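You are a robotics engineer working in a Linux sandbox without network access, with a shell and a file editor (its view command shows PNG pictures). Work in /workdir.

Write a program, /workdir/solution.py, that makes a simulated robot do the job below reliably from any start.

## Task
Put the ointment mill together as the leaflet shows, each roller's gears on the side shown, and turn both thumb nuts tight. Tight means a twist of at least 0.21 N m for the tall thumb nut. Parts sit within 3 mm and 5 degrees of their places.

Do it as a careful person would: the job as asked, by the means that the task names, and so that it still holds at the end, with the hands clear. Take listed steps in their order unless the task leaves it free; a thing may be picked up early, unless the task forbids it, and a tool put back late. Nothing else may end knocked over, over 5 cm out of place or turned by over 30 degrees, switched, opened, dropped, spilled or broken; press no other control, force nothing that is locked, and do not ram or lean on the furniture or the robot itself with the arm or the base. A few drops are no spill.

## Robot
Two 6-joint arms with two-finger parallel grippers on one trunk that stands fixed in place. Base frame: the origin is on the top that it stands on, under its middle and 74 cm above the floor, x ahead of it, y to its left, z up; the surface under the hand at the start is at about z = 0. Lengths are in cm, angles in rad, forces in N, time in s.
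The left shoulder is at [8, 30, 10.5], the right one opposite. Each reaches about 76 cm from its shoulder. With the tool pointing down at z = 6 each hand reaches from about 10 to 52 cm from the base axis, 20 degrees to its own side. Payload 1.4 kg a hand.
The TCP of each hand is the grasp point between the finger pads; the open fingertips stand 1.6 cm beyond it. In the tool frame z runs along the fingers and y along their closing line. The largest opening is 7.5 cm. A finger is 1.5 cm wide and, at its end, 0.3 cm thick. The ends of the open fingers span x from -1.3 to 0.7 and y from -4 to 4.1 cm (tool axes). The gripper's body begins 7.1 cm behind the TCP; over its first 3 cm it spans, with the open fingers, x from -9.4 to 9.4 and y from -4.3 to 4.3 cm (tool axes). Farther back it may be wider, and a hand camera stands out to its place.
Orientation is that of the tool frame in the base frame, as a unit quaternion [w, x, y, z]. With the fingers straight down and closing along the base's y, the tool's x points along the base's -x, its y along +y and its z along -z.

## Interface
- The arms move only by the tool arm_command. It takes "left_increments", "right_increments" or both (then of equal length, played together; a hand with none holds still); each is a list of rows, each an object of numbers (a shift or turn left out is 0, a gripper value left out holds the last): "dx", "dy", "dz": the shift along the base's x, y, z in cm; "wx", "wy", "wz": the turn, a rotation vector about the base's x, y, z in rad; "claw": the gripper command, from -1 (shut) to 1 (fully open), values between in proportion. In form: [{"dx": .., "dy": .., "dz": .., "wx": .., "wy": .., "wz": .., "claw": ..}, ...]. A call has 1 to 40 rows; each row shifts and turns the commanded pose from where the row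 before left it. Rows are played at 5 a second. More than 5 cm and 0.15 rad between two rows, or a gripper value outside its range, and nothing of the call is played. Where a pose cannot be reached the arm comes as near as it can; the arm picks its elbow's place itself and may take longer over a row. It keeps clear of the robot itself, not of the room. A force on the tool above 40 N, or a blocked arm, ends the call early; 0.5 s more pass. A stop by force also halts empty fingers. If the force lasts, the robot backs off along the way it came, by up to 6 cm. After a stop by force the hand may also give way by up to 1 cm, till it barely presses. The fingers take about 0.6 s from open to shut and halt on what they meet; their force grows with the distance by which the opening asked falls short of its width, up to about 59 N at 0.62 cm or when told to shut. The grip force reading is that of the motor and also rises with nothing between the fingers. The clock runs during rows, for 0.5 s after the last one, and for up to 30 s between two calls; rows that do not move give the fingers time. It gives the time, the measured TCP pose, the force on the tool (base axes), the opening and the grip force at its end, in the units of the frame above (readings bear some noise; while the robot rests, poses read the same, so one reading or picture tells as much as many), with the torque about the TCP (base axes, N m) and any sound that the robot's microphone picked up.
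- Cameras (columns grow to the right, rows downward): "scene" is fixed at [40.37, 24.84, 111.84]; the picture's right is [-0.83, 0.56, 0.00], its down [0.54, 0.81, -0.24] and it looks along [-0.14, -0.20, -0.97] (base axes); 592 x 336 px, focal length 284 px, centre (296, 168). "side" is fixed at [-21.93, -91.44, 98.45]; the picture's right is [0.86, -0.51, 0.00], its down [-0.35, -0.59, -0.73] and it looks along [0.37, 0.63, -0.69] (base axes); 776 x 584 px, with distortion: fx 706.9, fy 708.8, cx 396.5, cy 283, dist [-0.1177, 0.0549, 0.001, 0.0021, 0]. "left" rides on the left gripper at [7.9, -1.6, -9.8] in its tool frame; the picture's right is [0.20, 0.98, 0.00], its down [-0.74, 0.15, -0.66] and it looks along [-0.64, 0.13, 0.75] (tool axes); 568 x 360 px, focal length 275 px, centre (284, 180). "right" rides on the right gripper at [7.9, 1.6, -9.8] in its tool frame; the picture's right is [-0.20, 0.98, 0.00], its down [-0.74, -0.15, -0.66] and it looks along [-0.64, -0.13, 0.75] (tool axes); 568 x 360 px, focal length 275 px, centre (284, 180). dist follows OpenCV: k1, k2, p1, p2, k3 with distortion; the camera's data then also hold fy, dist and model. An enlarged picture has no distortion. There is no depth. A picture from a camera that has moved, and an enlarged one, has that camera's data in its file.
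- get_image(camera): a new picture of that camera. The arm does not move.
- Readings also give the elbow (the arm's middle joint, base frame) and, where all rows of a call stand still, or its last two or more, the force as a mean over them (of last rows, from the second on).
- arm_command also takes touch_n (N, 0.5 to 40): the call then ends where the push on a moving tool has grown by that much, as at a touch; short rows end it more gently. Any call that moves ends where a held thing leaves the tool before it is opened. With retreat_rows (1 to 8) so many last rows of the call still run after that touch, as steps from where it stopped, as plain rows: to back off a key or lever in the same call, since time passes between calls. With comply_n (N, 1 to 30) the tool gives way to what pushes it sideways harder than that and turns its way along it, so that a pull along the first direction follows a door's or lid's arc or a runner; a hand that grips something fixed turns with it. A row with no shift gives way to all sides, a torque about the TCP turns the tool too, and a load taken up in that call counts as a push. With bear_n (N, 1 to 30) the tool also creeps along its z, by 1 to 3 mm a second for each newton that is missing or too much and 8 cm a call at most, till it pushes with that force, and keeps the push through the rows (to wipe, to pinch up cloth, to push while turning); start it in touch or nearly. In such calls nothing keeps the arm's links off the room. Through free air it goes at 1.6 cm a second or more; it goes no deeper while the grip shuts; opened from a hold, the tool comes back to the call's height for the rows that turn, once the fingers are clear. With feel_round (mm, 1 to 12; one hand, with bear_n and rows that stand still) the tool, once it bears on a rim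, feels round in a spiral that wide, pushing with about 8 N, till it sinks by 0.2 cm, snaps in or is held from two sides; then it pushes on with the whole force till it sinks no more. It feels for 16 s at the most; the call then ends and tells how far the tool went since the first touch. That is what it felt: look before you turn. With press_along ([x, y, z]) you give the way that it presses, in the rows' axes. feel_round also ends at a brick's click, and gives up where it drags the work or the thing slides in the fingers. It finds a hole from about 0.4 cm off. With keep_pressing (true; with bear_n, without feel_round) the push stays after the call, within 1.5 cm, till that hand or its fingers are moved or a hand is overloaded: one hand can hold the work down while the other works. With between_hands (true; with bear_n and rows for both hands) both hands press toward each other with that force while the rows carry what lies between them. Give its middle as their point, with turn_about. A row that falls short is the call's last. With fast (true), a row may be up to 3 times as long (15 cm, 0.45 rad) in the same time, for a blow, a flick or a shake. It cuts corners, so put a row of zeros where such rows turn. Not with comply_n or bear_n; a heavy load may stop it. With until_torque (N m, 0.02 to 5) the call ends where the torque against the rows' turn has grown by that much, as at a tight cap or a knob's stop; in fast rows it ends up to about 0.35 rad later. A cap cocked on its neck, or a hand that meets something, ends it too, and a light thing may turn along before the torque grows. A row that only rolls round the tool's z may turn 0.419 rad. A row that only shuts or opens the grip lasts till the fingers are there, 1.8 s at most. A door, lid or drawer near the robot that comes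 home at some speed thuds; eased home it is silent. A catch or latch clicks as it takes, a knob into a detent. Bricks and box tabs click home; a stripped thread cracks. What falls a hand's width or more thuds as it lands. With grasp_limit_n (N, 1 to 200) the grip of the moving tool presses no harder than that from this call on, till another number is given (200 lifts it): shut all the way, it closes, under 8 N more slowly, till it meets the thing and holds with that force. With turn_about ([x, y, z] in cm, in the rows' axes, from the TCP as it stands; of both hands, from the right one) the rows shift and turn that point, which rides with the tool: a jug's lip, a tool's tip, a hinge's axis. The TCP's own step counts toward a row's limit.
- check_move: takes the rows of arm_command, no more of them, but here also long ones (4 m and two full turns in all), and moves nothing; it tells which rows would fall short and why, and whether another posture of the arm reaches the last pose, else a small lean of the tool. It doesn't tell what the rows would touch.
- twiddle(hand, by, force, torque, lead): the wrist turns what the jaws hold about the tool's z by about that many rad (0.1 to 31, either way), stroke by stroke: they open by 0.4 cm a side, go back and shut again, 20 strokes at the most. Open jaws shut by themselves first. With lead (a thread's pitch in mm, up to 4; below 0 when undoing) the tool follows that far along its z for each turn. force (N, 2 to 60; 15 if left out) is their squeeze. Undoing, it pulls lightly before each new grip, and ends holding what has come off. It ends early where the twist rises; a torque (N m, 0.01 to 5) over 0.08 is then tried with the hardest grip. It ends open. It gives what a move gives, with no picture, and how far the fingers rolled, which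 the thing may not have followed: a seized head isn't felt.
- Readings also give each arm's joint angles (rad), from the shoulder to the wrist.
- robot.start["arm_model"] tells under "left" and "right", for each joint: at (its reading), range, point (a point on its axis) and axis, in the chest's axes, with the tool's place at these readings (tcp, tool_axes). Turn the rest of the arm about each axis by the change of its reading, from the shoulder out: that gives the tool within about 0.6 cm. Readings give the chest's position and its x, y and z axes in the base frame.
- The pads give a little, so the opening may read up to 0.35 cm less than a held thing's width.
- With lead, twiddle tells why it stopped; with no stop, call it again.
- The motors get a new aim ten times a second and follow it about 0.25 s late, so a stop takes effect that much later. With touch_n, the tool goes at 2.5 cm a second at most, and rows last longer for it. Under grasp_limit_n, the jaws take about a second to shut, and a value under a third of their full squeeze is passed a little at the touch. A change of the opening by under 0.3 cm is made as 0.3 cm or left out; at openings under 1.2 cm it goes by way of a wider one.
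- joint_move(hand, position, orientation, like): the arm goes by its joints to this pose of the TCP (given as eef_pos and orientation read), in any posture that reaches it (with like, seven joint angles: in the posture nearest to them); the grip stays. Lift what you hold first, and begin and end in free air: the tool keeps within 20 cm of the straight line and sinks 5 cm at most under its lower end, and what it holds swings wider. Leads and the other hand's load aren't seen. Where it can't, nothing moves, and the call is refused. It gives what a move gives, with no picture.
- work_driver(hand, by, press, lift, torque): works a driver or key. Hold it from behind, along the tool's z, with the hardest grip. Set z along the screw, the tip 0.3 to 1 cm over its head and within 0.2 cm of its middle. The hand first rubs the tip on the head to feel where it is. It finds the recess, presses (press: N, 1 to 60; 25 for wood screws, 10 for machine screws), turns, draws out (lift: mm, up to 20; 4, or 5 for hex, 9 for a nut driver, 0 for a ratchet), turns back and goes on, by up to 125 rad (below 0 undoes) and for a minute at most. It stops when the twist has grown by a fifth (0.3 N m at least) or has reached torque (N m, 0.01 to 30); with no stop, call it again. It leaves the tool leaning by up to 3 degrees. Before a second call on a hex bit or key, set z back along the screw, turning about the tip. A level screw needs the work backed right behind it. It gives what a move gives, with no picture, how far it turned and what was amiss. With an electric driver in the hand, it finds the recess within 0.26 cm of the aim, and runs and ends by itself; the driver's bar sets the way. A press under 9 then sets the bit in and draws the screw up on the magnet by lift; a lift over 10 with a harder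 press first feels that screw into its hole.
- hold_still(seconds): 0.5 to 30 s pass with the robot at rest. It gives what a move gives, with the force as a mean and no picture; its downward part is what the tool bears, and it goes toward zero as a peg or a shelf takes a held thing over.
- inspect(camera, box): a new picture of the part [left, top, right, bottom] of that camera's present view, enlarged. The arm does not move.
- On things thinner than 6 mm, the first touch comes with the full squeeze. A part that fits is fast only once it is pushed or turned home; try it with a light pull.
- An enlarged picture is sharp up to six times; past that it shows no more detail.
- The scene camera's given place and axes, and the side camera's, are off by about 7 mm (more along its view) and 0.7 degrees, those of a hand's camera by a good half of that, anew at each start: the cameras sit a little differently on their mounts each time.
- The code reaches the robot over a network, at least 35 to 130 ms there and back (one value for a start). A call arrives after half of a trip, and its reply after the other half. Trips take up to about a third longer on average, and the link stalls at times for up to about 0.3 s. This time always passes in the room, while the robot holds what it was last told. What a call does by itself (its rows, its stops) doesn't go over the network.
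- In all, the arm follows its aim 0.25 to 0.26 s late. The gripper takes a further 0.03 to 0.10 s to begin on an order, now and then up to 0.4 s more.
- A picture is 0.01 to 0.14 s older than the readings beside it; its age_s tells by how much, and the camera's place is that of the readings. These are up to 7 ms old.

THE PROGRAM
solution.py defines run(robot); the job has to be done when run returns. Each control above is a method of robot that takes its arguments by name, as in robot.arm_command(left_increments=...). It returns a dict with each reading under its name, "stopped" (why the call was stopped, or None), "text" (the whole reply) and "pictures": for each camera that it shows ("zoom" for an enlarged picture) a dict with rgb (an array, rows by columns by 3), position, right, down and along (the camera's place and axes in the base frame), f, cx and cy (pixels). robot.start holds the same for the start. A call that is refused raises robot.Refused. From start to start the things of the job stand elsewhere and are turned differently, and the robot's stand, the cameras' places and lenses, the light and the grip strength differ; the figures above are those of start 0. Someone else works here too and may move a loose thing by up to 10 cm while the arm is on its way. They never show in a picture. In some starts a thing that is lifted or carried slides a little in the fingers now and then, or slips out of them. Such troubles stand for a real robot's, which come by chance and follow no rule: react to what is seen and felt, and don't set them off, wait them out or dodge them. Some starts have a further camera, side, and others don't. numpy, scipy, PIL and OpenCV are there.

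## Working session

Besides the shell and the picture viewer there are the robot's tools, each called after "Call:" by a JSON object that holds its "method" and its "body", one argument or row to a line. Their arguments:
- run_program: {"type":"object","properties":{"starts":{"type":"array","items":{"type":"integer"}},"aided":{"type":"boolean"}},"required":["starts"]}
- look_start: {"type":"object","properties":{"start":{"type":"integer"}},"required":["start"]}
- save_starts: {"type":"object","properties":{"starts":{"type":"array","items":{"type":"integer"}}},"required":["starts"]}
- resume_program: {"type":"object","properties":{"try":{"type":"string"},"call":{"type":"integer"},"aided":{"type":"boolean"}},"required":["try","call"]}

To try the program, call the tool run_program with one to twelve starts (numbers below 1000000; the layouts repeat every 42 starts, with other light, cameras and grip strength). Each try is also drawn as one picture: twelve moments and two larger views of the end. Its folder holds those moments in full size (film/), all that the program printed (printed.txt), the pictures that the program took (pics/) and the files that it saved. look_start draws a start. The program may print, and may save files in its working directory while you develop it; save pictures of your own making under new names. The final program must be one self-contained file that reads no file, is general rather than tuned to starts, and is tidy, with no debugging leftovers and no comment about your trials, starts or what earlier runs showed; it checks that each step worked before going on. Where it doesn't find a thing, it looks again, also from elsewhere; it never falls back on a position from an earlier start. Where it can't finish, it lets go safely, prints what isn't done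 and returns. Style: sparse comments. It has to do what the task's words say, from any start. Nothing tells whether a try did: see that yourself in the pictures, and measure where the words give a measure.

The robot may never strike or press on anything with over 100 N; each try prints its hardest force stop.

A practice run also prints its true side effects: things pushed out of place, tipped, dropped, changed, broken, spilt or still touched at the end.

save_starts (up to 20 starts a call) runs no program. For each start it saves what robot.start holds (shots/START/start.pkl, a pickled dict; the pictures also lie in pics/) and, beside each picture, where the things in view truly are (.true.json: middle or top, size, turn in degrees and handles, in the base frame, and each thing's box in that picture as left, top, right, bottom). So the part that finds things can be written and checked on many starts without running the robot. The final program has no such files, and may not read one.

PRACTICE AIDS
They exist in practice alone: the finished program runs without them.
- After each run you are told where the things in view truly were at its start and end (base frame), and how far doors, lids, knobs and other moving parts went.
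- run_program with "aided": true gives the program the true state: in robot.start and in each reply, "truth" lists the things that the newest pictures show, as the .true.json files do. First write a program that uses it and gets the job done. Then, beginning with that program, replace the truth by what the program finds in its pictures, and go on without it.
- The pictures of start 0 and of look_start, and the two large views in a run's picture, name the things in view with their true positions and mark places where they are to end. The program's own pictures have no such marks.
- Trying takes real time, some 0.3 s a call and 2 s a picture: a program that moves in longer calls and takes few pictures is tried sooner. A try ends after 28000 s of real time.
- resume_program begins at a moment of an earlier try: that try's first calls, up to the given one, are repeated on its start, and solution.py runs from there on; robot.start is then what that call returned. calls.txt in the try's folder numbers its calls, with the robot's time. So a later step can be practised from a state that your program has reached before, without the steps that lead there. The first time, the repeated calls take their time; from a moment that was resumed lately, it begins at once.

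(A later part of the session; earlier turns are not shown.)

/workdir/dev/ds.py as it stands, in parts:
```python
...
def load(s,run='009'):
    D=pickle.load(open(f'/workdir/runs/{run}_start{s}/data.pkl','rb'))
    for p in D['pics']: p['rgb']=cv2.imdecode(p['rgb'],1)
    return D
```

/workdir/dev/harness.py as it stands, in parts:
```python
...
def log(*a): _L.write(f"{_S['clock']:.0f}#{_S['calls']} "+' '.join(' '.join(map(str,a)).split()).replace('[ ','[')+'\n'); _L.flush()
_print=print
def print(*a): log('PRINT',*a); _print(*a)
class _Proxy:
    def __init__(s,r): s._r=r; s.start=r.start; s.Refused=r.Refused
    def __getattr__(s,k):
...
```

Call:
{"method": "run_program", "body": {
  "starts": [126,127,129,132,133,134,135,138,140,141,142,144],
  "aided": true
}}

```text
start 126: the program ran to its end; ended at 1617 s after 893 calls; force stops 0; side effects: none; picture: runs/025_start126/film.png
truly, at the start (base frame, cm): drip pan middle [16.4, -15.5, 0.9], turned -34.0 degrees; outlet chute middle [37.1, -18.9, 3.3], turned -88.0 degrees; feed hopper middle [23.8, -33.2, 1.9], turned -1.0 degrees; bearing bar middle [20.6, -42.8, 1.8], turned -80.0 degrees; bearing bar middle [47.3, -28.2, 1.8], turned -123.0 degrees; red geared roller middle [33.9, 33.5, 3.9], turned -19.0 degrees; yellow geared roller middle [35.5, 40.9, 3.9], turned -19.0 degrees; green geared roller middle [30.6, 26.7, 3.9], turned -19.0 degrees; tall thumb nut middle [50.8, 27.9, 1.5], turned -26.0 degrees; tall thumb nut middle [61.8, 36.4, 1.5], turned -127.0 degrees; roller draining rack middle [33.9, 36.1, 2.3], turned -19.0 degrees; ointment mill frame middle [30.4, 5.0, 7.2], turned -90.0 degrees; leaflet middle [65.1, 9.1, 13.3], turned -89.0 degrees; batch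 label box middle [69.9, -53.0, 2.5], turned -102.0 degrees
truly, at the end (base frame, cm): drip pan middle [32.6, 5.1, 3.9], turned 90.0 degrees; outlet chute middle [23.5, 4.9, 6.3], turned -90.0 degrees; feed hopper middle [35.1, 5.0, 12.6], turned -90.0 degrees; bearing bar middle [32.9, 11.2, 10.9], turned -90.0 degrees; bearing bar middle [32.9, -1.3, 10.9], turned -90.0 degrees; red geared roller middle [37.2, 4.2, 8.5], turned -90.0 degrees; yellow geared roller middle [33.0, 5.0, 8.5], turned -90.0 degrees; green geared roller middle [28.8, 5.1, 8.5], turned -90.0 degrees; tall thumb nut middle [35.0, 11.3, 14.6], turned -81.0 degrees; tall thumb nut middle [35.0, -1.2, 14.6], turned 159.0 degrees

start 127: the program ran to its end; ended at 1642 s after 891 calls; force stops 0; side effects: none; picture: runs/025_start127/film.png
truly, at the start (base frame, cm): drip pan middle [39.5, -6.0, 0.9], turned 98.0 degrees; outlet chute middle [53.5, -18.2, 3.3], turned 82.0 degrees; feed hopper middle [16.8, -11.9, 1.9], turned 114.0 degrees; bearing bar middle [19.5, 2.8, 1.8], turned 86.0 degrees; bearing bar middle [41.0, -22.9, 1.8], turned -64.0 degrees; red geared roller middle [36.1, 37.0, 3.9], turned 3.0 degrees; yellow geared roller middle [34.8, 44.4, 3.9], turned 3.0 degrees; green geared roller middle [35.6, 29.5, 3.9], turned 3.0 degrees; tall thumb nut middle [38.7, 59.4, 1.5], turned 179.0 degrees; tall thumb nut middle [15.3, 23.0, 1.5], turned 13.0 degrees; roller draining rack middle [35.1, 39.4, 2.3], turned 3.0 degrees; ointment mill frame middle [30.4, 15.0, 7.2], turned -90.0 degrees; leaflet middle [66.3, 13.0, 13.3], turned -90.0 degrees; batch label box middle [69.9, -43.0, 2.5], turned -102.0 degrees
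truly, at the end (base frame, cm): drip pan middle [32.9, 15.0, 3.9], turned 90.0 degrees; outlet chute middle [23.5, 15.0, 6.3], turned -90.0 degrees; feed hopper middle [35.0, 14.9, 12.6], turned 90.0 degrees; bearing bar middle [32.9, 21.3, 10.9], turned -90.0 degrees; bearing bar middle [32.9, 8.8, 10.9], turned -90.0 degrees; red geared roller middle [37.1, 14.0, 8.5], turned -90.0 degrees; yellow geared roller middle [32.9, 15.0, 8.5], turned -90.0 degrees; green geared roller middle [28.7, 15.0, 8.5], turned -90.0 degrees; tall thumb nut middle [35.0, 8.7, 14.6], turned 76.0 degrees; tall thumb nut middle [35.0, 21.2, 14.6], turned 58.0 degrees

start 129: the program ran to its end; ended at 1628 s after 920 calls; force stops 0; side effects: none; picture: runs/025_start129/film.png
truly, at the start (base frame, cm): drip pan middle [23.0, -22.4, 0.9], turned -48.0 degrees; outlet chute middle [48.6, -6.4, 3.3], turned -61.0 degrees; feed hopper middle [28.2, -44.2, 1.9], turned 114.0 degrees; bearing bar middle [42.0, -28.2, 1.8], turned 170.0 degrees; bearing bar middle [58.2, -29.4, 1.8], turned -118.0 degrees; red geared roller middle [37.9, 33.8, 3.9], turned -6.0 degrees; yellow geared roller middle [37.7, 41.4, 3.9], turned -6.0 degrees; green geared roller middle [36.2, 26.4, 3.9], turned -6.0 degrees; tall thumb nut middle [23.1, 23.5, 1.5], turned 34.0 degrees; tall thumb nut middle [57.4, 28.9, 1.5], turned -100.0 degrees; roller draining rack middle [37.2, 36.3, 2.3], turned -6.0 degrees; ointment mill frame middle [30.4, 5.0, 7.2], turned -90.0 degrees; leaflet middle [66.6, 1.9, 13.3], turned -91.0 degrees; batch label box middle [69.9, -53.0, 2.5], turned -102.0 degrees
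truly, at the end (base frame, cm): drip pan middle [32.5, 5.2, 3.9], turned 90.0 degrees; outlet chute middle [23.6, 5.1, 6.3], turned -90.0 degrees; feed hopper middle [35.0, 5.0, 12.6], turned -90.0 degrees; bearing bar middle [33.0, 11.3, 10.9], turned -91.0 degrees; bearing bar middle [32.9, -1.2, 10.9], turned -90.0 degrees; red geared roller middle [37.2, 4.0, 8.5], turned -90.0 degrees; yellow geared roller middle [32.9, 5.0, 8.5], turned -90.0 degrees; green geared roller middle [28.7, 4.9, 8.5], turned -90.0 degrees; tall thumb nut middle [35.0, -1.2, 14.6], turned 71.0 degrees; tall thumb nut middle [35.0, 11.3, 14.6], turned -173.0 degrees

start 132: the program ran to its end; ended at 1675 s after 869 calls; force stops 0; side effects: none; picture: runs/025_start132/film.png
truly, at the start (base frame, cm): drip pan middle [23.1, -22.1, 0.9], turned -77.0 degrees; outlet chute middle [50.6, -30.8, 3.3], turned 112.0 degrees; feed hopper middle [15.7, -43.7, 1.9], turned 92.0 degrees; bearing bar middle [63.6, -31.2, 1.8], turned -47.0 degrees; bearing bar middle [41.2, -43.8, 1.8], turned 166.0 degrees; red geared roller middle [38.4, 23.3, 3.9], turned -1.0 degrees; yellow geared roller middle [37.6, 30.8, 3.9], turned -1.0 degrees; green geared roller middle [37.3, 15.8, 3.9], turned -1.0 degrees; tall thumb nut middle [50.2, 10.0, 1.5], turned 74.0 degrees; tall thumb nut middle [21.6, 23.5, 1.5], turned 58.0 degrees; roller draining rack middle [37.5, 25.7, 2.3], turned -1.0 degrees; leaflet middle [65.7, 5.1, 13.3], turned -90.0 degrees; ointment mill frame middle [30.4, -5.0, 7.2], turned -90.0 degrees; cream base tub middle [69.9, 55.0, 7.0], turned -78.0 degrees
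truly, at the end (base frame, cm): drip pan middle [32.8, -4.8, 3.9], turned -90.0 degrees; outlet chute middle [23.6, -5.1, 6.3], turned -90.0 degrees; feed hopper middle [35.0, -5.1, 12.6], turned -90.0 degrees; bearing bar middle [32.9, 1.3, 10.9], turned -90.0 degrees; bearing bar middle [32.9, -11.3, 10.9], turned -90.0 degrees; red geared roller middle [37.0, -6.0, 8.5], turned -90.0 degrees; yellow geared roller middle [32.9, -4.9, 8.5], turned -90.0 degrees; green geared roller middle [28.7, -5.0, 8.5], turned -90.0 degrees; tall thumb nut middle [35.0, 1.3, 14.6], turned 13.0 degrees; tall thumb nut middle [35.0, -11.2, 14.6], turned 78.0 degrees

start 133: the program ran to its end; ended at 1809 s after 978 calls; force stops 0; side effects: none; picture: runs/025_start133/film.png
truly, at the start (base frame, cm): drip pan middle [34.1, -17.0, 0.9], turned -76.0 degrees; outlet chute middle [48.0, -12.0, 3.3], turned -101.0 degrees; feed hopper middle [26.6, -38.3, 1.9], turned -77.0 degrees; bearing bar middle [53.4, -26.3, 1.8], turned 74.0 degrees; bearing bar middle [55.7, -34.5, 1.8], turned -116.0 degrees; red geared roller middle [37.0, 29.3, 3.9], turned 13.0 degrees; yellow geared roller middle [34.4, 36.4, 3.9], turned 13.0 degrees; green geared roller middle [37.8, 21.8, 3.9], turned 13.0 degrees; tall thumb nut middle [50.3, 26.4, 1.5], turned 145.0 degrees; tall thumb nut middle [20.0, 51.9, 1.5], turned -45.0 degrees; roller draining rack middle [35.6, 31.5, 2.3], turned 13.0 degrees; ointment mill frame middle [30.4, 5.0, 7.2], turned -90.0 degrees; leaflet middle [66.3, 5.0, 13.3], turned -90.0 degrees; batch label box middle [69.9, -53.0, 2.5], turned -102.0 degrees
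truly, at the end (base frame, cm): drip pan middle [32.9, 5.2, 3.9], turned -90.0 degrees; outlet chute middle [23.5, 4.9, 6.3], turned -90.0 degrees; feed hopper middle [35.0, 5.1, 12.6], turned 90.0 degrees; bearing bar middle [33.0, 11.3, 10.9], turned -90.0 degrees; bearing bar middle [33.0, -1.3, 10.9], turned -90.0 degrees; red geared roller middle [37.0, 4.1, 8.5], turned -90.0 degrees; yellow geared roller middle [32.9, 4.9, 8.5], turned -90.0 degrees; green geared roller middle [28.7, 4.9, 8.5], turned -90.0 degrees; tall thumb nut middle [35.0, 11.2, 14.6], turned 97.0 degrees; tall thumb nut middle [35.0, -1.3, 14.6], turned 170.0 degrees

start 134: the program ran to its end; ended at 1747 s after 861 calls; force stops 0; side effects: none; picture: runs/025_start134/film.png
truly, at the start (base frame, cm): drip pan middle [14.5, -8.0, 0.9], turned -75.0 degrees; outlet chute middle [47.2, -10.7, 3.3], turned -75.0 degrees; feed hopper middle [24.9, -30.3, 1.9], turned 46.0 degrees; bearing bar middle [58.5, -34.8, 1.8], turned -129.0 degrees; bearing bar middle [40.2, -27.3, 1.8], turned -128.0 degrees; red geared roller middle [34.2, 33.7, 3.9], turned -1.0 degrees; yellow geared roller middle [33.3, 41.2, 3.9], turned -1.0 degrees; green geared roller middle [33.2, 26.2, 3.9], turned -1.0 degrees; tall thumb nut middle [58.8, 40.3, 1.5], turned 29.0 degrees; tall thumb nut middle [45.0, 48.2, 1.5], turned 179.0 degrees; roller draining rack middle [33.3, 36.2, 2.3], turned -1.0 degrees; batch label box middle [69.9, -48.0, 2.5], turned -102.0 degrees; ointment mill frame middle [30.4, 10.0, 7.2], turned -90.0 degrees
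truly, at the end (base frame, cm): drip pan middle [32.9, 9.9, 3.9], turned 90.0 degrees; outlet chute middle [47.2, -10.7, 3.3], turned -75.0 degrees; feed hopper middle [35.0, 10.1, 12.6], turned 90.0 degrees; bearing bar middle [32.9, 3.8, 10.9], turned -90.0 degrees; bearing bar middle [32.9, 16.3, 10.9], turned -91.0 degrees; red geared roller middle [37.0, 9.1, 8.5], turned -90.0 degrees; yellow geared roller middle [33.0, 9.9, 8.5], turned -90.0 degrees; green geared roller middle [28.7, 10.1, 8.5], turned -90.0 degrees; tall thumb nut middle [35.0, 16.3, 14.6], turned -43.0 degrees; tall thumb nut middle [48.4, 39.2, 1.2], turned 175.0 degrees; roller draining rack middle [33.3, 36.2, 2.3], turned -1.0 degrees; leaflet middle [64.6, 9.6, 13.3], turned -87.0 degrees; ointment mill frame middle [30.4, 10.0, 7.2], turned -90.0 degrees
d.name} from where it lies")
<run_path>.Trouble: no hand can bring the thumb nut from where it lies

start 135: the program ran to its end; ended at 1977 s after 1068 calls; force stops 0; side effects: none; picture: runs/025_start135/film.png
truly, at the start (base frame, cm): drip pan middle [34.4, -23.0, 0.9], turned -7.0 degrees; outlet chute middle [46.4, -30.1, 3.3], turned 98.0 degrees; feed hopper middle [28.7, -47.5, 1.9], turned 75.0 degrees; bearing bar middle [21.4, -33.9, 1.8], turned -6.0 degrees; bearing bar middle [52.5, -46.1, 1.8], turned 164.0 degrees; red geared roller middle [38.5, 16.0, 3.9], turned -7.0 degrees; yellow geared roller middle [38.5, 23.6, 3.9], turned -7.0 degrees; green geared roller middle [36.6, 8.7, 3.9], turned -7.0 degrees; tall thumb nut middle [25.3, 47.6, 1.5], turned -85.0 degrees; tall thumb nut middle [52.9, 19.7, 1.5], turned 122.0 degrees; roller draining rack middle [37.9, 18.5,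 2.3], turned -7.0 degrees; ointment mill frame middle [30.4, -5.0, 7.2], turned -90.0 degrees; leaflet middle [63.8, -10.1, 13.3], turned -87.0 degrees; cream base tub middle [69.9, 55.0, 7.0], turned -78.0 degrees
truly, at the end (base frame, cm): drip pan middle [32.8, -4.9, 3.9], turned 90.0 degrees; outlet chute middle [23.6, -4.9, 6.3], turned -90.0 degrees; feed hopper middle [35.0, -4.9, 12.6], turned -90.0 degrees; bearing bar middle [32.9, -11.2, 10.9], turned -90.0 degrees; bearing bar middle [32.8, 1.3, 10.9], turned -90.0 degrees; red geared roller middle [37.1, -5.8, 8.5], turned -90.0 degrees; yellow geared roller middle [32.9, -4.9, 8.5], turned -90.0 degrees; green geared roller middle [28.7, -4.9, 8.5], turned -90.0 degrees; tall thumb nut middle [35.0, -11.3, 14.6], turned -145.0 degrees; tall thumb nut middle [35.0, 1.2, 14.6], turned 56.0 degrees

start 138: the program ran to its end; ended at 915 s after 380 calls; force stops 0; side effects: none; picture: runs/025_start138/film.png
truly, at the start (base frame, cm): drip pan middle [17.5, -12.4, 0.9], turned -169.0 degrees; outlet chute middle [40.9, -14.1, 3.3], turned 157.0 degrees; feed hopper middle [37.5, -33.9, 1.9], turned -125.0 degrees; bearing bar middle [46.8, -40.5, 1.8], turned -1.0 degrees; bearing bar middle [54.1, -18.1, 1.8], turned 180.0 degrees; red geared roller middle [34.7, 35.2, 3.9], turned -8.0 degrees; yellow geared roller middle [34.9, 42.7, 3.9], turned -8.0 degrees; green geared roller middle [32.7, 27.9, 3.9], turned -8.0 degrees; tall thumb nut middle [29.9, 20.8, 1.5], turned -86.0 degrees; tall thumb nut middle [45.4, 14.5, 1.5], turned 134.0 degrees; roller draining rack middle [34.1, 37.7, 2.3], turned -8.0 degrees; ointment mill frame middle [30.4, 5.0, 7.2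], turned -90.0 degrees; leaflet middle [66.3, 5.0, 13.3], turned -90.0 degrees; batch label box middle [69.9, -53.0, 2.5], turned -102.0 degrees
truly, at the end (base frame, cm): drip pan middle [32.5, 5.2, 3.9], turned -90.0 degrees; outlet chute middle [40.9, -14.1, 3.3], turned 157.0 degrees; feed hopper middle [37.5, -33.9, 1.9], turned -125.0 degrees; bearing bar middle [46.8, -40.5, 1.8], turned -1.0 degrees; bearing bar middle [54.1, -18.1, 1.8], turned 180.0 degrees; red geared roller middle [37.1, 4.2, 8.5], turned -90.0 degrees; yellow geared roller middle [32.9, 4.9, 8.5], turned -90.0 degrees; green geared roller middle [32.7, 27.9, 3.9], turned -8.0 degrees; tall thumb nut middle [29.9, 20.8, 1.5], turned -86.0 degrees; tall thumb nut middle [45.4, 14.5, 1.5], turned 134.0 degrees; ointment mill frame middle [30.4, 5.0, 7.2], turned -90.0 degrees
ise Trouble(f"no {seat.kind.name} is to be seen")
<run_path>.Trouble: no green roller is to be seen

start 140: the program ran to its end; ended at 1718 s after 896 calls; force stops 0; side effects: none; picture: runs/025_start140/film.png
truly, at the start (base frame, cm): drip pan middle [18.1, -18.1, 0.9], turned -147.0 degrees; outlet chute middle [48.7, -0.5, 3.3], turned 96.0 degrees; feed hopper middle [28.5, -37.5, 1.9], turned 120.0 degrees; bearing bar middle [39.7, -36.8, 1.8], turned 179.0 degrees; bearing bar middle [34.6, -13.2, 1.8], turned -174.0 degrees; red geared roller middle [44.7, 29.5, 3.9], turned -11.0 degrees; yellow geared roller middle [45.2, 37.1, 3.9], turned -11.0 degrees; green geared roller middle [42.5, 22.3, 3.9], turned -11.0 degrees; tall thumb nut middle [14.9, 23.3, 1.5], turned 98.0 degrees; tall thumb nut middle [16.5, 18.3, 1.5], turned 126.0 degrees; roller draining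 rack middle [44.3, 32.1, 2.3], turned -11.0 degrees; ointment mill frame middle [30.4, 5.0, 7.2], turned -90.0 degrees; leaflet middle [66.9, 3.6, 13.3], turned -91.0 degrees; batch label box middle [69.9, -53.0, 2.5], turned -102.0 degrees
truly, at the end (base frame, cm): drip pan middle [32.8, 5.0, 3.9], turned -89.0 degrees; outlet chute middle [48.7, -0.5, 3.3], turned 96.0 degrees; feed hopper middle [35.1, 5.0, 12.6], turned -90.0 degrees; bearing bar middle [32.8, 11.2, 10.9], turned -90.0 degrees; bearing bar middle [32.8, -1.3, 10.9], turned -90.0 degrees; red geared roller middle [37.1, 4.0, 8.5], turned -90.0 degrees; yellow geared roller middle [33.0, 5.0, 8.5], turned -90.0 degrees; green geared roller middle [28.8, 5.0, 8.5], turned -90.0 degrees; tall thumb nut middle [35.0, 11.3, 14.6], turned 123.0 degrees; tall thumb nut middle [26.6, 15.1, 1.3], turned -92.0 degrees; roller draining rack middle [44.3, 32.2, 2.3], turned -11.0 degrees; ointment mill frame middle [30.4, 5.0, 7.2], turned -90.0 degrees
d.name} from where it lies")
<run_path>.Trouble: no hand can bring the thumb nut from where it lies

start 141: the program ran to its end; ended at 1912 s after 972 calls; force stops 0; side effects: none; picture: runs/025_start141/film.png
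truly, at the start (base frame, cm): drip pan middle [34.4, -35.0, 0.9], turned 118.0 degrees; outlet chute middle [50.1, -29.7, 3.3], turned 81.0 degrees; feed hopper middle [10.5, -48.6, 1.9], turned -162.0 degrees; bearing bar middle [40.2, -50.0, 1.8], turned 126.0 degrees; bearing bar middle [62.2, -44.1, 1.8], turned 60.0 degrees; red geared roller middle [28.5, 10.6, 3.9], turned -22.0 degrees; yellow geared roller middle [30.4, 17.9, 3.9], turned -22.0 degrees; green geared roller middle [24.9, 3.9, 3.9], turned -22.0 degrees; tall thumb nut middle [45.2, 22.5, 1.5], turned -8.0 degrees; tall thumb nut middle [47.1, 29.0, 1.5], turned 40.0 degrees; roller draining rack middle [28.5, 13.2, 2.3], turned -22.0 degrees; cream base tub middle [69.9, 45.0, 7.0], turned -78.0 degrees; ointment mill frame middle [30.4, -15.0, 7.2], turned -90.0 degrees
truly, at the end (base frame, cm): drip pan middle [32.7, -15.1, 3.9], turned 91.0 degrees; outlet chute middle [23.6, -14.9, 6.3], turned -90.0 degrees; feed hopper middle [35.1, -15.0, 12.6], turned 90.0 degrees; bearing bar middle [32.9, -21.2, 10.9], turned -90.0 degrees; bearing bar middle [33.0, -8.8, 10.9], turned -90.0 degrees; red geared roller middle [37.1, -15.8, 8.5], turned -90.0 degrees; yellow geared roller middle [32.9, -15.0, 8.5], turned -90.0 degrees; green geared roller middle [28.7, -15.0, 8.5], turned -90.0 degrees; tall thumb nut middle [35.0, -8.7, 14.6], turned -101.0 degrees; tall thumb nut middle [35.0, -21.2, 14.6], turned -57.0 degrees

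start 142: the program ran to its end; ended at 1842 s after 934 calls; force stops 0; side effects: none; picture: runs/025_start142/film.png
truly, at the start (base frame, cm): drip pan middle [13.1, 2.5, 0.9], turned 180.0 degrees; outlet chute middle [40.7, -6.4, 3.3], turned -34.0 degrees; feed hopper middle [23.0, -12.4, 1.9], turned 84.0 degrees; bearing bar middle [34.9, -33.3, 1.8], turned -98.0 degrees; bearing bar middle [56.1, -21.9, 1.8], turned -31.0 degrees; red geared roller middle [34.3, 48.1, 3.9], turned -22.0 degrees; yellow geared roller middle [36.3, 55.4, 3.9], turned -22.0 degrees; green geared roller middle [30.7, 41.4, 3.9], turned -22.0 degrees; tall thumb nut middle [47.2, 14.6, 1.5], turned -120.0 degrees; tall thumb nut middle [46.7, 25.1, 1.5], turned 77.0 degrees; roller draining rack middle [34.4, 50.7, 2.3], turned -22.0 degrees; batch label box middle [69.9, -43.0, 2.5], turned -102.0 degrees; ointment mill frame middle [30.4, 15.0, 7.2], turned -90.0 degrees
truly, at the end (base frame, cm): drip pan middle [32.9, 15.1, 3.9], turned -90.0 degrees; outlet chute middle [23.6, 15.1, 6.3], turned -90.0 degrees; feed hopper middle [35.1, 14.9, 12.6], turned 90.0 degrees; bearing bar middle [32.9, 8.8, 10.9], turned -90.0 degrees; bearing bar middle [33.0, 21.3, 10.9], turned -90.0 degrees; red geared roller middle [37.2, 14.2, 8.5], turned -90.0 degrees; yellow geared roller middle [32.9, 15.2, 8.5], turned -90.0 degrees; green geared roller middle [28.7, 15.1, 8.5], turned -90.0 degrees; tall thumb nut middle [35.0, 21.3, 14.6], turned -95.0 degrees; tall thumb nut middle [35.0, 8.8, 14.6], turned 35.0 degrees; roller draining rack middle [34.4, 50.7, 2.3], turned -22.0 degrees

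start 144: the program ran to its end; ended at 2079 s after 1136 calls; force stops 0; side effects: none; picture: runs/025_start144/film.png
truly, at the start (base frame, cm): drip pan middle [23.6, -14.5, 0.9], turned -173.0 degrees; outlet chute middle [41.5, -17.2, 3.3], turned -91.0 degrees; feed hopper middle [20.7, -34.0, 1.9], turned 94.0 degrees; bearing bar middle [42.5, -37.4, 1.8], turned -90.0 degrees; bearing bar middle [52.4, -8.8, 1.8], turned -167.0 degrees; red geared roller middle [34.9, 28.8, 3.9], turned -20.0 degrees; yellow geared roller middle [36.6, 36.1, 3.9], turned -20.0 degrees; green geared roller middle [31.5, 22.0, 3.9], turned -20.0 degrees; tall thumb nut middle [30.4, 52.3, 1.5], turned -72.0 degrees; tall thumb nut middle [54.1, 45.3, 1.5], turned 91.0 degrees; roller draining rack middle [34.9, 31.4, 2.3], turned -20.0 degrees; ointment mill frame middle [30.4, 5.0, 7.2], turned -90.0 degrees; leaflet middle [66.3, 5.0, 13.3], turned -90.0 degrees; batch label box middle [69.9, -53.0, 2.5], turned -102.0 degrees
truly, at the end (base frame, cm): drip pan middle [32.9, 4.9, 3.9], turned -90.0 degrees; outlet chute middle [23.5, 5.0, 6.3], turned -90.0 degrees; feed hopper middle [35.0, 5.1, 12.6], turned -90.0 degrees; bearing bar middle [32.9, 11.3, 10.9], turned -89.0 degrees; bearing bar middle [32.9, -1.2, 10.9], turned -90.0 degrees; red geared roller middle [37.1, 4.1, 8.5], turned -90.0 degrees; yellow geared roller middle [33.0, 4.9, 8.5], turned -90.0 degrees; green geared roller middle [28.7, 5.0, 8.5], turned -90.0 degrees; tall thumb nut middle [35.0, -1.2, 14.6], turned 143.0 degrees; tall thumb nut middle [35.0, 11.3, 14.6], turned 16.0 degrees
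```

```bash
cd /workdir; cat > tr <<'E'
#!/bin/bash
for d in /workdir/runs/$(printf %03d $1)_start${2:-*}; do echo -n "${d##*start}: "; grep -E "TROUBLE|KEY|STOPPED|EXC|CHECK .* False" $d/log.txt | sed 's/#[0-9]* / /; s/TROUBLE //; s/ looks.*//' | cut -c1-${W:-75} | uniq -c -f1 | sed 's/^ *1 //; s/^ *\([0-9]*\) \([0-9]\)/\1x \2/' | tr '\n' ';'; echo; done
E
chmod +x tr; ./tr 25; for s in 134 140; do echo == $s; W=140 ./lg 25 $s "CHECKPOINT 7" "grips|fit v.* frame|TWIST" | grep -E "MOVE|TROUBLE|KEY|CHECK|identify" | cut -c1-120| head -9;  done
```

```text
126: 
127: 1455 STOPPED stopped in row 23 (left hand): the held thing left the tool; t;1456 the left arm stopped: stopped in row 23 (left hand): the held thing le;
129: 
132: 202 KEY right hand out of reach, approached as far as the arm can row 33 (r;202 the right arm stopped: right hand out of reach, approached as far as th;230 KEY right hand out of reach, approached as far as the arm can row 36 (r;231 the right arm stopped: right hand out of reach, approached as far as th;
133: 1676 STOPPED stopped in row 19 (right hand): the held thing left the tool; ;1677 the right arm stopped: stopped in row 19 (right hand): the held thing ;
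134: 811 the thumb nut is not where it was seen;10x 1258 no hand can bring the thumb nut from where it lies;1747 EXC ['run:1708', 'main:1717', 'persist:1533', '_exc:1676', 'install:15;
135: 356 KEY right hand out of reach, approached as far as the arm can row 1 (ro;794 STOPPED stopped in row 9 (right hand): the held thing left the tool; th;795 the right arm stopped: stopped in row 9 (right hand): the held thing le;
138: 10x 450 no green roller is to be seen;914 EXC ['run:1708', 'main:1717', 'persist:1533', '_exc:1676', 'install:152;
140: 1163 the thumb nut is not where it was seen;2x 1178 no hand can bring the thumb nut from where it lies;1306 KEY left hand out of reach, approached as far as the arm can row 3 (ro;1306 the left arm stopped: left hand out of reach, approached as far as the;1381 KEY left hand out of reach, approached as far as the arm can row 4 (ro;1382 the left arm stopped: left hand out of reach, approached as far as the;3x 1436 no hand can bring the thumb nut from where it lies;1646 the thumb nut sits wrongly in the fingers;1718 no hand can bring the thumb nut from where it lies;1718 EXC ['run:1708', 'main:1717', 'persist:1533', '_exc:1676', 'install:15;
141: 1247 STOPPED stopped in row 13 (right hand): the held thing left the tool; ;1248 the right arm stopped: stopped in row 13 (right hand): the held thing ;
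142: 248 the right arm does not reach there;883 CHECK hopper False;1691 STOPPED stopped in row 19 (left hand): the held thing left the tool; t;1692 the left arm stopped: stopped in row 19 (left hand): the held thing le;
144: 220 the drip pan is not where it was seen;548 the green roller is not where it was seen;1131 the hopper does not go in;1567 STOPPED stopped in row 21 (left hand): the held thing left the tool; t;1568 the left arm stopped: stopped in row 21 (left hand): the held thing le;
== 134
788#413 CHECKPOINT 7 cpu 119
788#413 MOVE thumb nut left grip [-0.3 0. 3.3] [0.34 -0. -0.94] from [45. 48.7 -0. ] to [35.1 16.9 13.7] True
811#423 TROUBLE the thumb nut is not where it was seen
821#431 identify v116 2s missing [] frame[0.2 0.5]1 leaflet@[65.1 10.2]3 rack[0. 0.5]1 drip pan[18.6 18.6]-14 red g[3.2 
821#431 MOVE thumb nut left grip [-0.5 -0. 3.2] [0.5 -0. -0.87] from [58.8 41. -0. ] to [35.1 16.9 13.7] True
968#518 CHECK thumb nut True looks 1 TRUE [4.6 6.3 15.2] yaw -4 tilt 0 mine-true [-0.1 0.1 -0.1] y-21
1258#674 CHECKPOINT 8 cpu 140
1258#674 TROUBLE no hand can bring the thumb nut from where it lies
1270#682 identify v161 2s missing [] frame[0.2 0.5]1 leaflet@[65.1 10.2]3 rack[0. 0.5]1 drip pan[18.6 18.6]-14 red g[3.2
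== 140
715#374 CHECKPOINT 7 cpu 110
715#374 MOVE thumb nut left grip [0.3 0. 3.3] [-0.34 -0. -0.94] from [15.1 23.8 -0. ] to [35. 11.8 13.7] True
856#448 CHECK thumb nut True looks 1 TRUE [4.6 6.2 15.2] yaw 162 tilt 0 mine-true [-0.1 0.2 -0.1] y91
1156#606 CHECKPOINT 8 cpu 126
1156#606 MOVE thumb nut left grip [-0.3 0. 3.3] [0.34 -0. -0.94] from [16.6 18.8 -0. ] to [35.3 -0.7 13.7] True
1163#610 TROUBLE the thumb nut is not where it was seen
1178#621 identify v142 2s missing [] frame[0.1 0.5]1 leaflet[0.2 0.2]-0 rack[0.2 0.4]0 drip pan[14.9 23.6]-32 red g[-7.5
1178#621 TROUBLE no hand can bring the thumb nut from where it lies
1178#627 identify v143 2s missing [] frame[0.1 0.5]1 leaflet[0.2 0.2]-0 rack[0.2 0.4]0 drip pan[14.9 23.6]-32 red g[-7.5
```

```bash
cd /workdir && W=125 ./lg 25 134 "CHECKPOINT 7" "grips" | head -14; echo; W=125 ./lg 25 140 "CHECKPOINT 8" "grips" | head -5; for s in 127 135 141; do echo == $s; grep -B7 -A1 STOPPED runs/025_start$s/log.txt | grep -E "TWIST|STOPPED|load|MOVE|claw" | cut -c1-190; done; cat > dev/tt.py <<'E'
import sys,glob,pickle
last=None
for f in sorted(glob.glob('/workdir/runs/%03d_start%s/v*.pkl'%(int(sys.argv[1]),sys.argv[2]))):
    d=pickle.load(open(f,'rb')); s=[(u['centre'],u.get('tilt')) for u in d['truth'] if sys.argv[3] in u['name']]
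    n=int(f[-7:-4])
    if s!=last and int(sys.argv[4])<=n<=int(sys.argv[5]): print(n,s)
    last=s
E
python3 dev/tt.py 25 134 thumb 110 120; python3 dev/tt.py 25 140 thumb 100 150 | tail -8
```

```text
788#413 CHECKPOINT 7 cpu 119
788#413 MOVE thumb nut left grip [-0.3 0. 3.3] [0.34 -0. -0.94] from [45. 48.7 -0. ] to [35.1 16.9 13.7] True
798#415 follow r 41 [-4.3 -53.6 25.4] err [0.02 0.04 0.11] [1 4 -9 9 0 3] w 6.43
805#417 follow l 25 [43.7 48.2 8.4] err [-0.17 -0.08 0.19] [1 -12 10 -2 -2 -1] w 3.36
806#418 claw (np.float64(6.35),) 6.37 [-0.01 0.01 0.01]
807#420 fit v114 thumb nut q85 n70 p82 [-1. 0.54 -0.13] [2 0 -22]
807#420 fit v114 thumb nut q85 n70 p82 [-1. 0.54 -0.13] [2 0 -22]
810#421 follow l 4 [43.1 49. 6.2] err [-0.04 0.03 0.05] [3 0 -2 3 -4 1] w 6.37
811#423 fit v115 thumb nut q19 n73 p1 [2.2 0.93 0.2 ] [0 0 -1]
811#423 fit v115 thumb nut q13 n73 p1 [2.93 0.22 0.2 ] [0 0 -10]
811#423 TROUBLE the thumb nut is not where it was seen
812#424 claw (7.87,) 7.46 [-0.01 0.01 0.01]
814#425 follow l 4 [42.8 48.8 9. ] err [0.13 -0. -0.17] [-2 5 -1 -5 1 3] w 7.46
821#426 follow l 25 [-4.6 52.2 25. ] err [0.07 -0. 0.23] [-2 -4 -6 2 -1 1] w 7.46

1156#606 CHECKPOINT 8 cpu 126
1156#606 MOVE thumb nut left grip [-0.3 0. 3.3] [0.34 -0. -0.94] from [16.6 18.8 -0. ] to [35.3 -0.7 13.7] True
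1161#607 follow l 16 [15.6 18.5 8.3] err [-0.11 0.47 0.09] [16 -21 7 8 -4 -21] w 5.11
1162#608 claw (np.float64(6.35),) 6.3 [0.01 -0. 0.01]
1163#610 fit v141 thumb nut q8 n74 p1 [4.28 2.22 0.08] [0 0 0]
== 127
1431#775 claw (5.15,) 5.17 [0.11 -0.11 0.05]
1449#787 claw (0,) 2.62 [-0.27 0.17 -0.01]
1450#788 TWIST False 1 0.07 z 13.36 TRUE [4.6 -6.3 14.7] yaw 170 ti
1455#789 STOPPED stopped in row 23 (left hand): the held thing left the tool; the commanded pose is now the measured one
== 135
792#406 claw (0,) 4.33 [0. 0.02 0. ]
794#407 STOPPED stopped in row 9 (right hand): the held thing left the tool; the commanded pose is now the measured one
== 141
1229#612 TWIST True 1 0.75 z 13.32 TRUE [4.6 6.3 14.6] yaw -99 ti
1231#614 claw (5.15,) 5.13 [-0.01 0.01 0.01]
1239#619 claw (0,) 2.66 [-0.08 0.04 -0.01]
1243#623 TWIST False 4 0.14 z 13.33 TRUE [4.6 6.3 14.6] yaw -100 t
1247#624 STOPPED stopped in row 13 (right hand): the held thing left the tool; the commanded pose is now the measured one
115 [([58.8, 40.3, 1.5], 0), ([48.4, 39.2, 1.2], 69)]
120 [([58.9, 40.3, 5.6], 0), ([48.4, 39.2, 1.2], 69)]
117 [([35.0, 11.2, 15.2], 0), ([16.5, 18.3, 1.5], 0)]
126 [([35.0, 11.2, 15.1], 0), ([16.5, 18.3, 1.5], 0)]
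128 [([35.0, 11.2, 15.0], 0), ([16.5, 18.3, 1.5], 0)]
131 [([35.0, 11.2, 14.9], 0), ([16.5, 18.3, 1.5], 0)]
134 [([35.0, 11.2, 14.8], 0), ([16.5, 18.3, 1.5], 0)]
136 [([35.0, 11.2, 14.7], 0), ([16.5, 18.3, 1.5], 0)]
139 [([35.0, 11.3, 14.6], 0), ([16.5, 18.3, 1.5], 0)]
141 [([35.0, 11.3, 14.6], 0), ([16.5, 29.0, 1.2], 70)]
```

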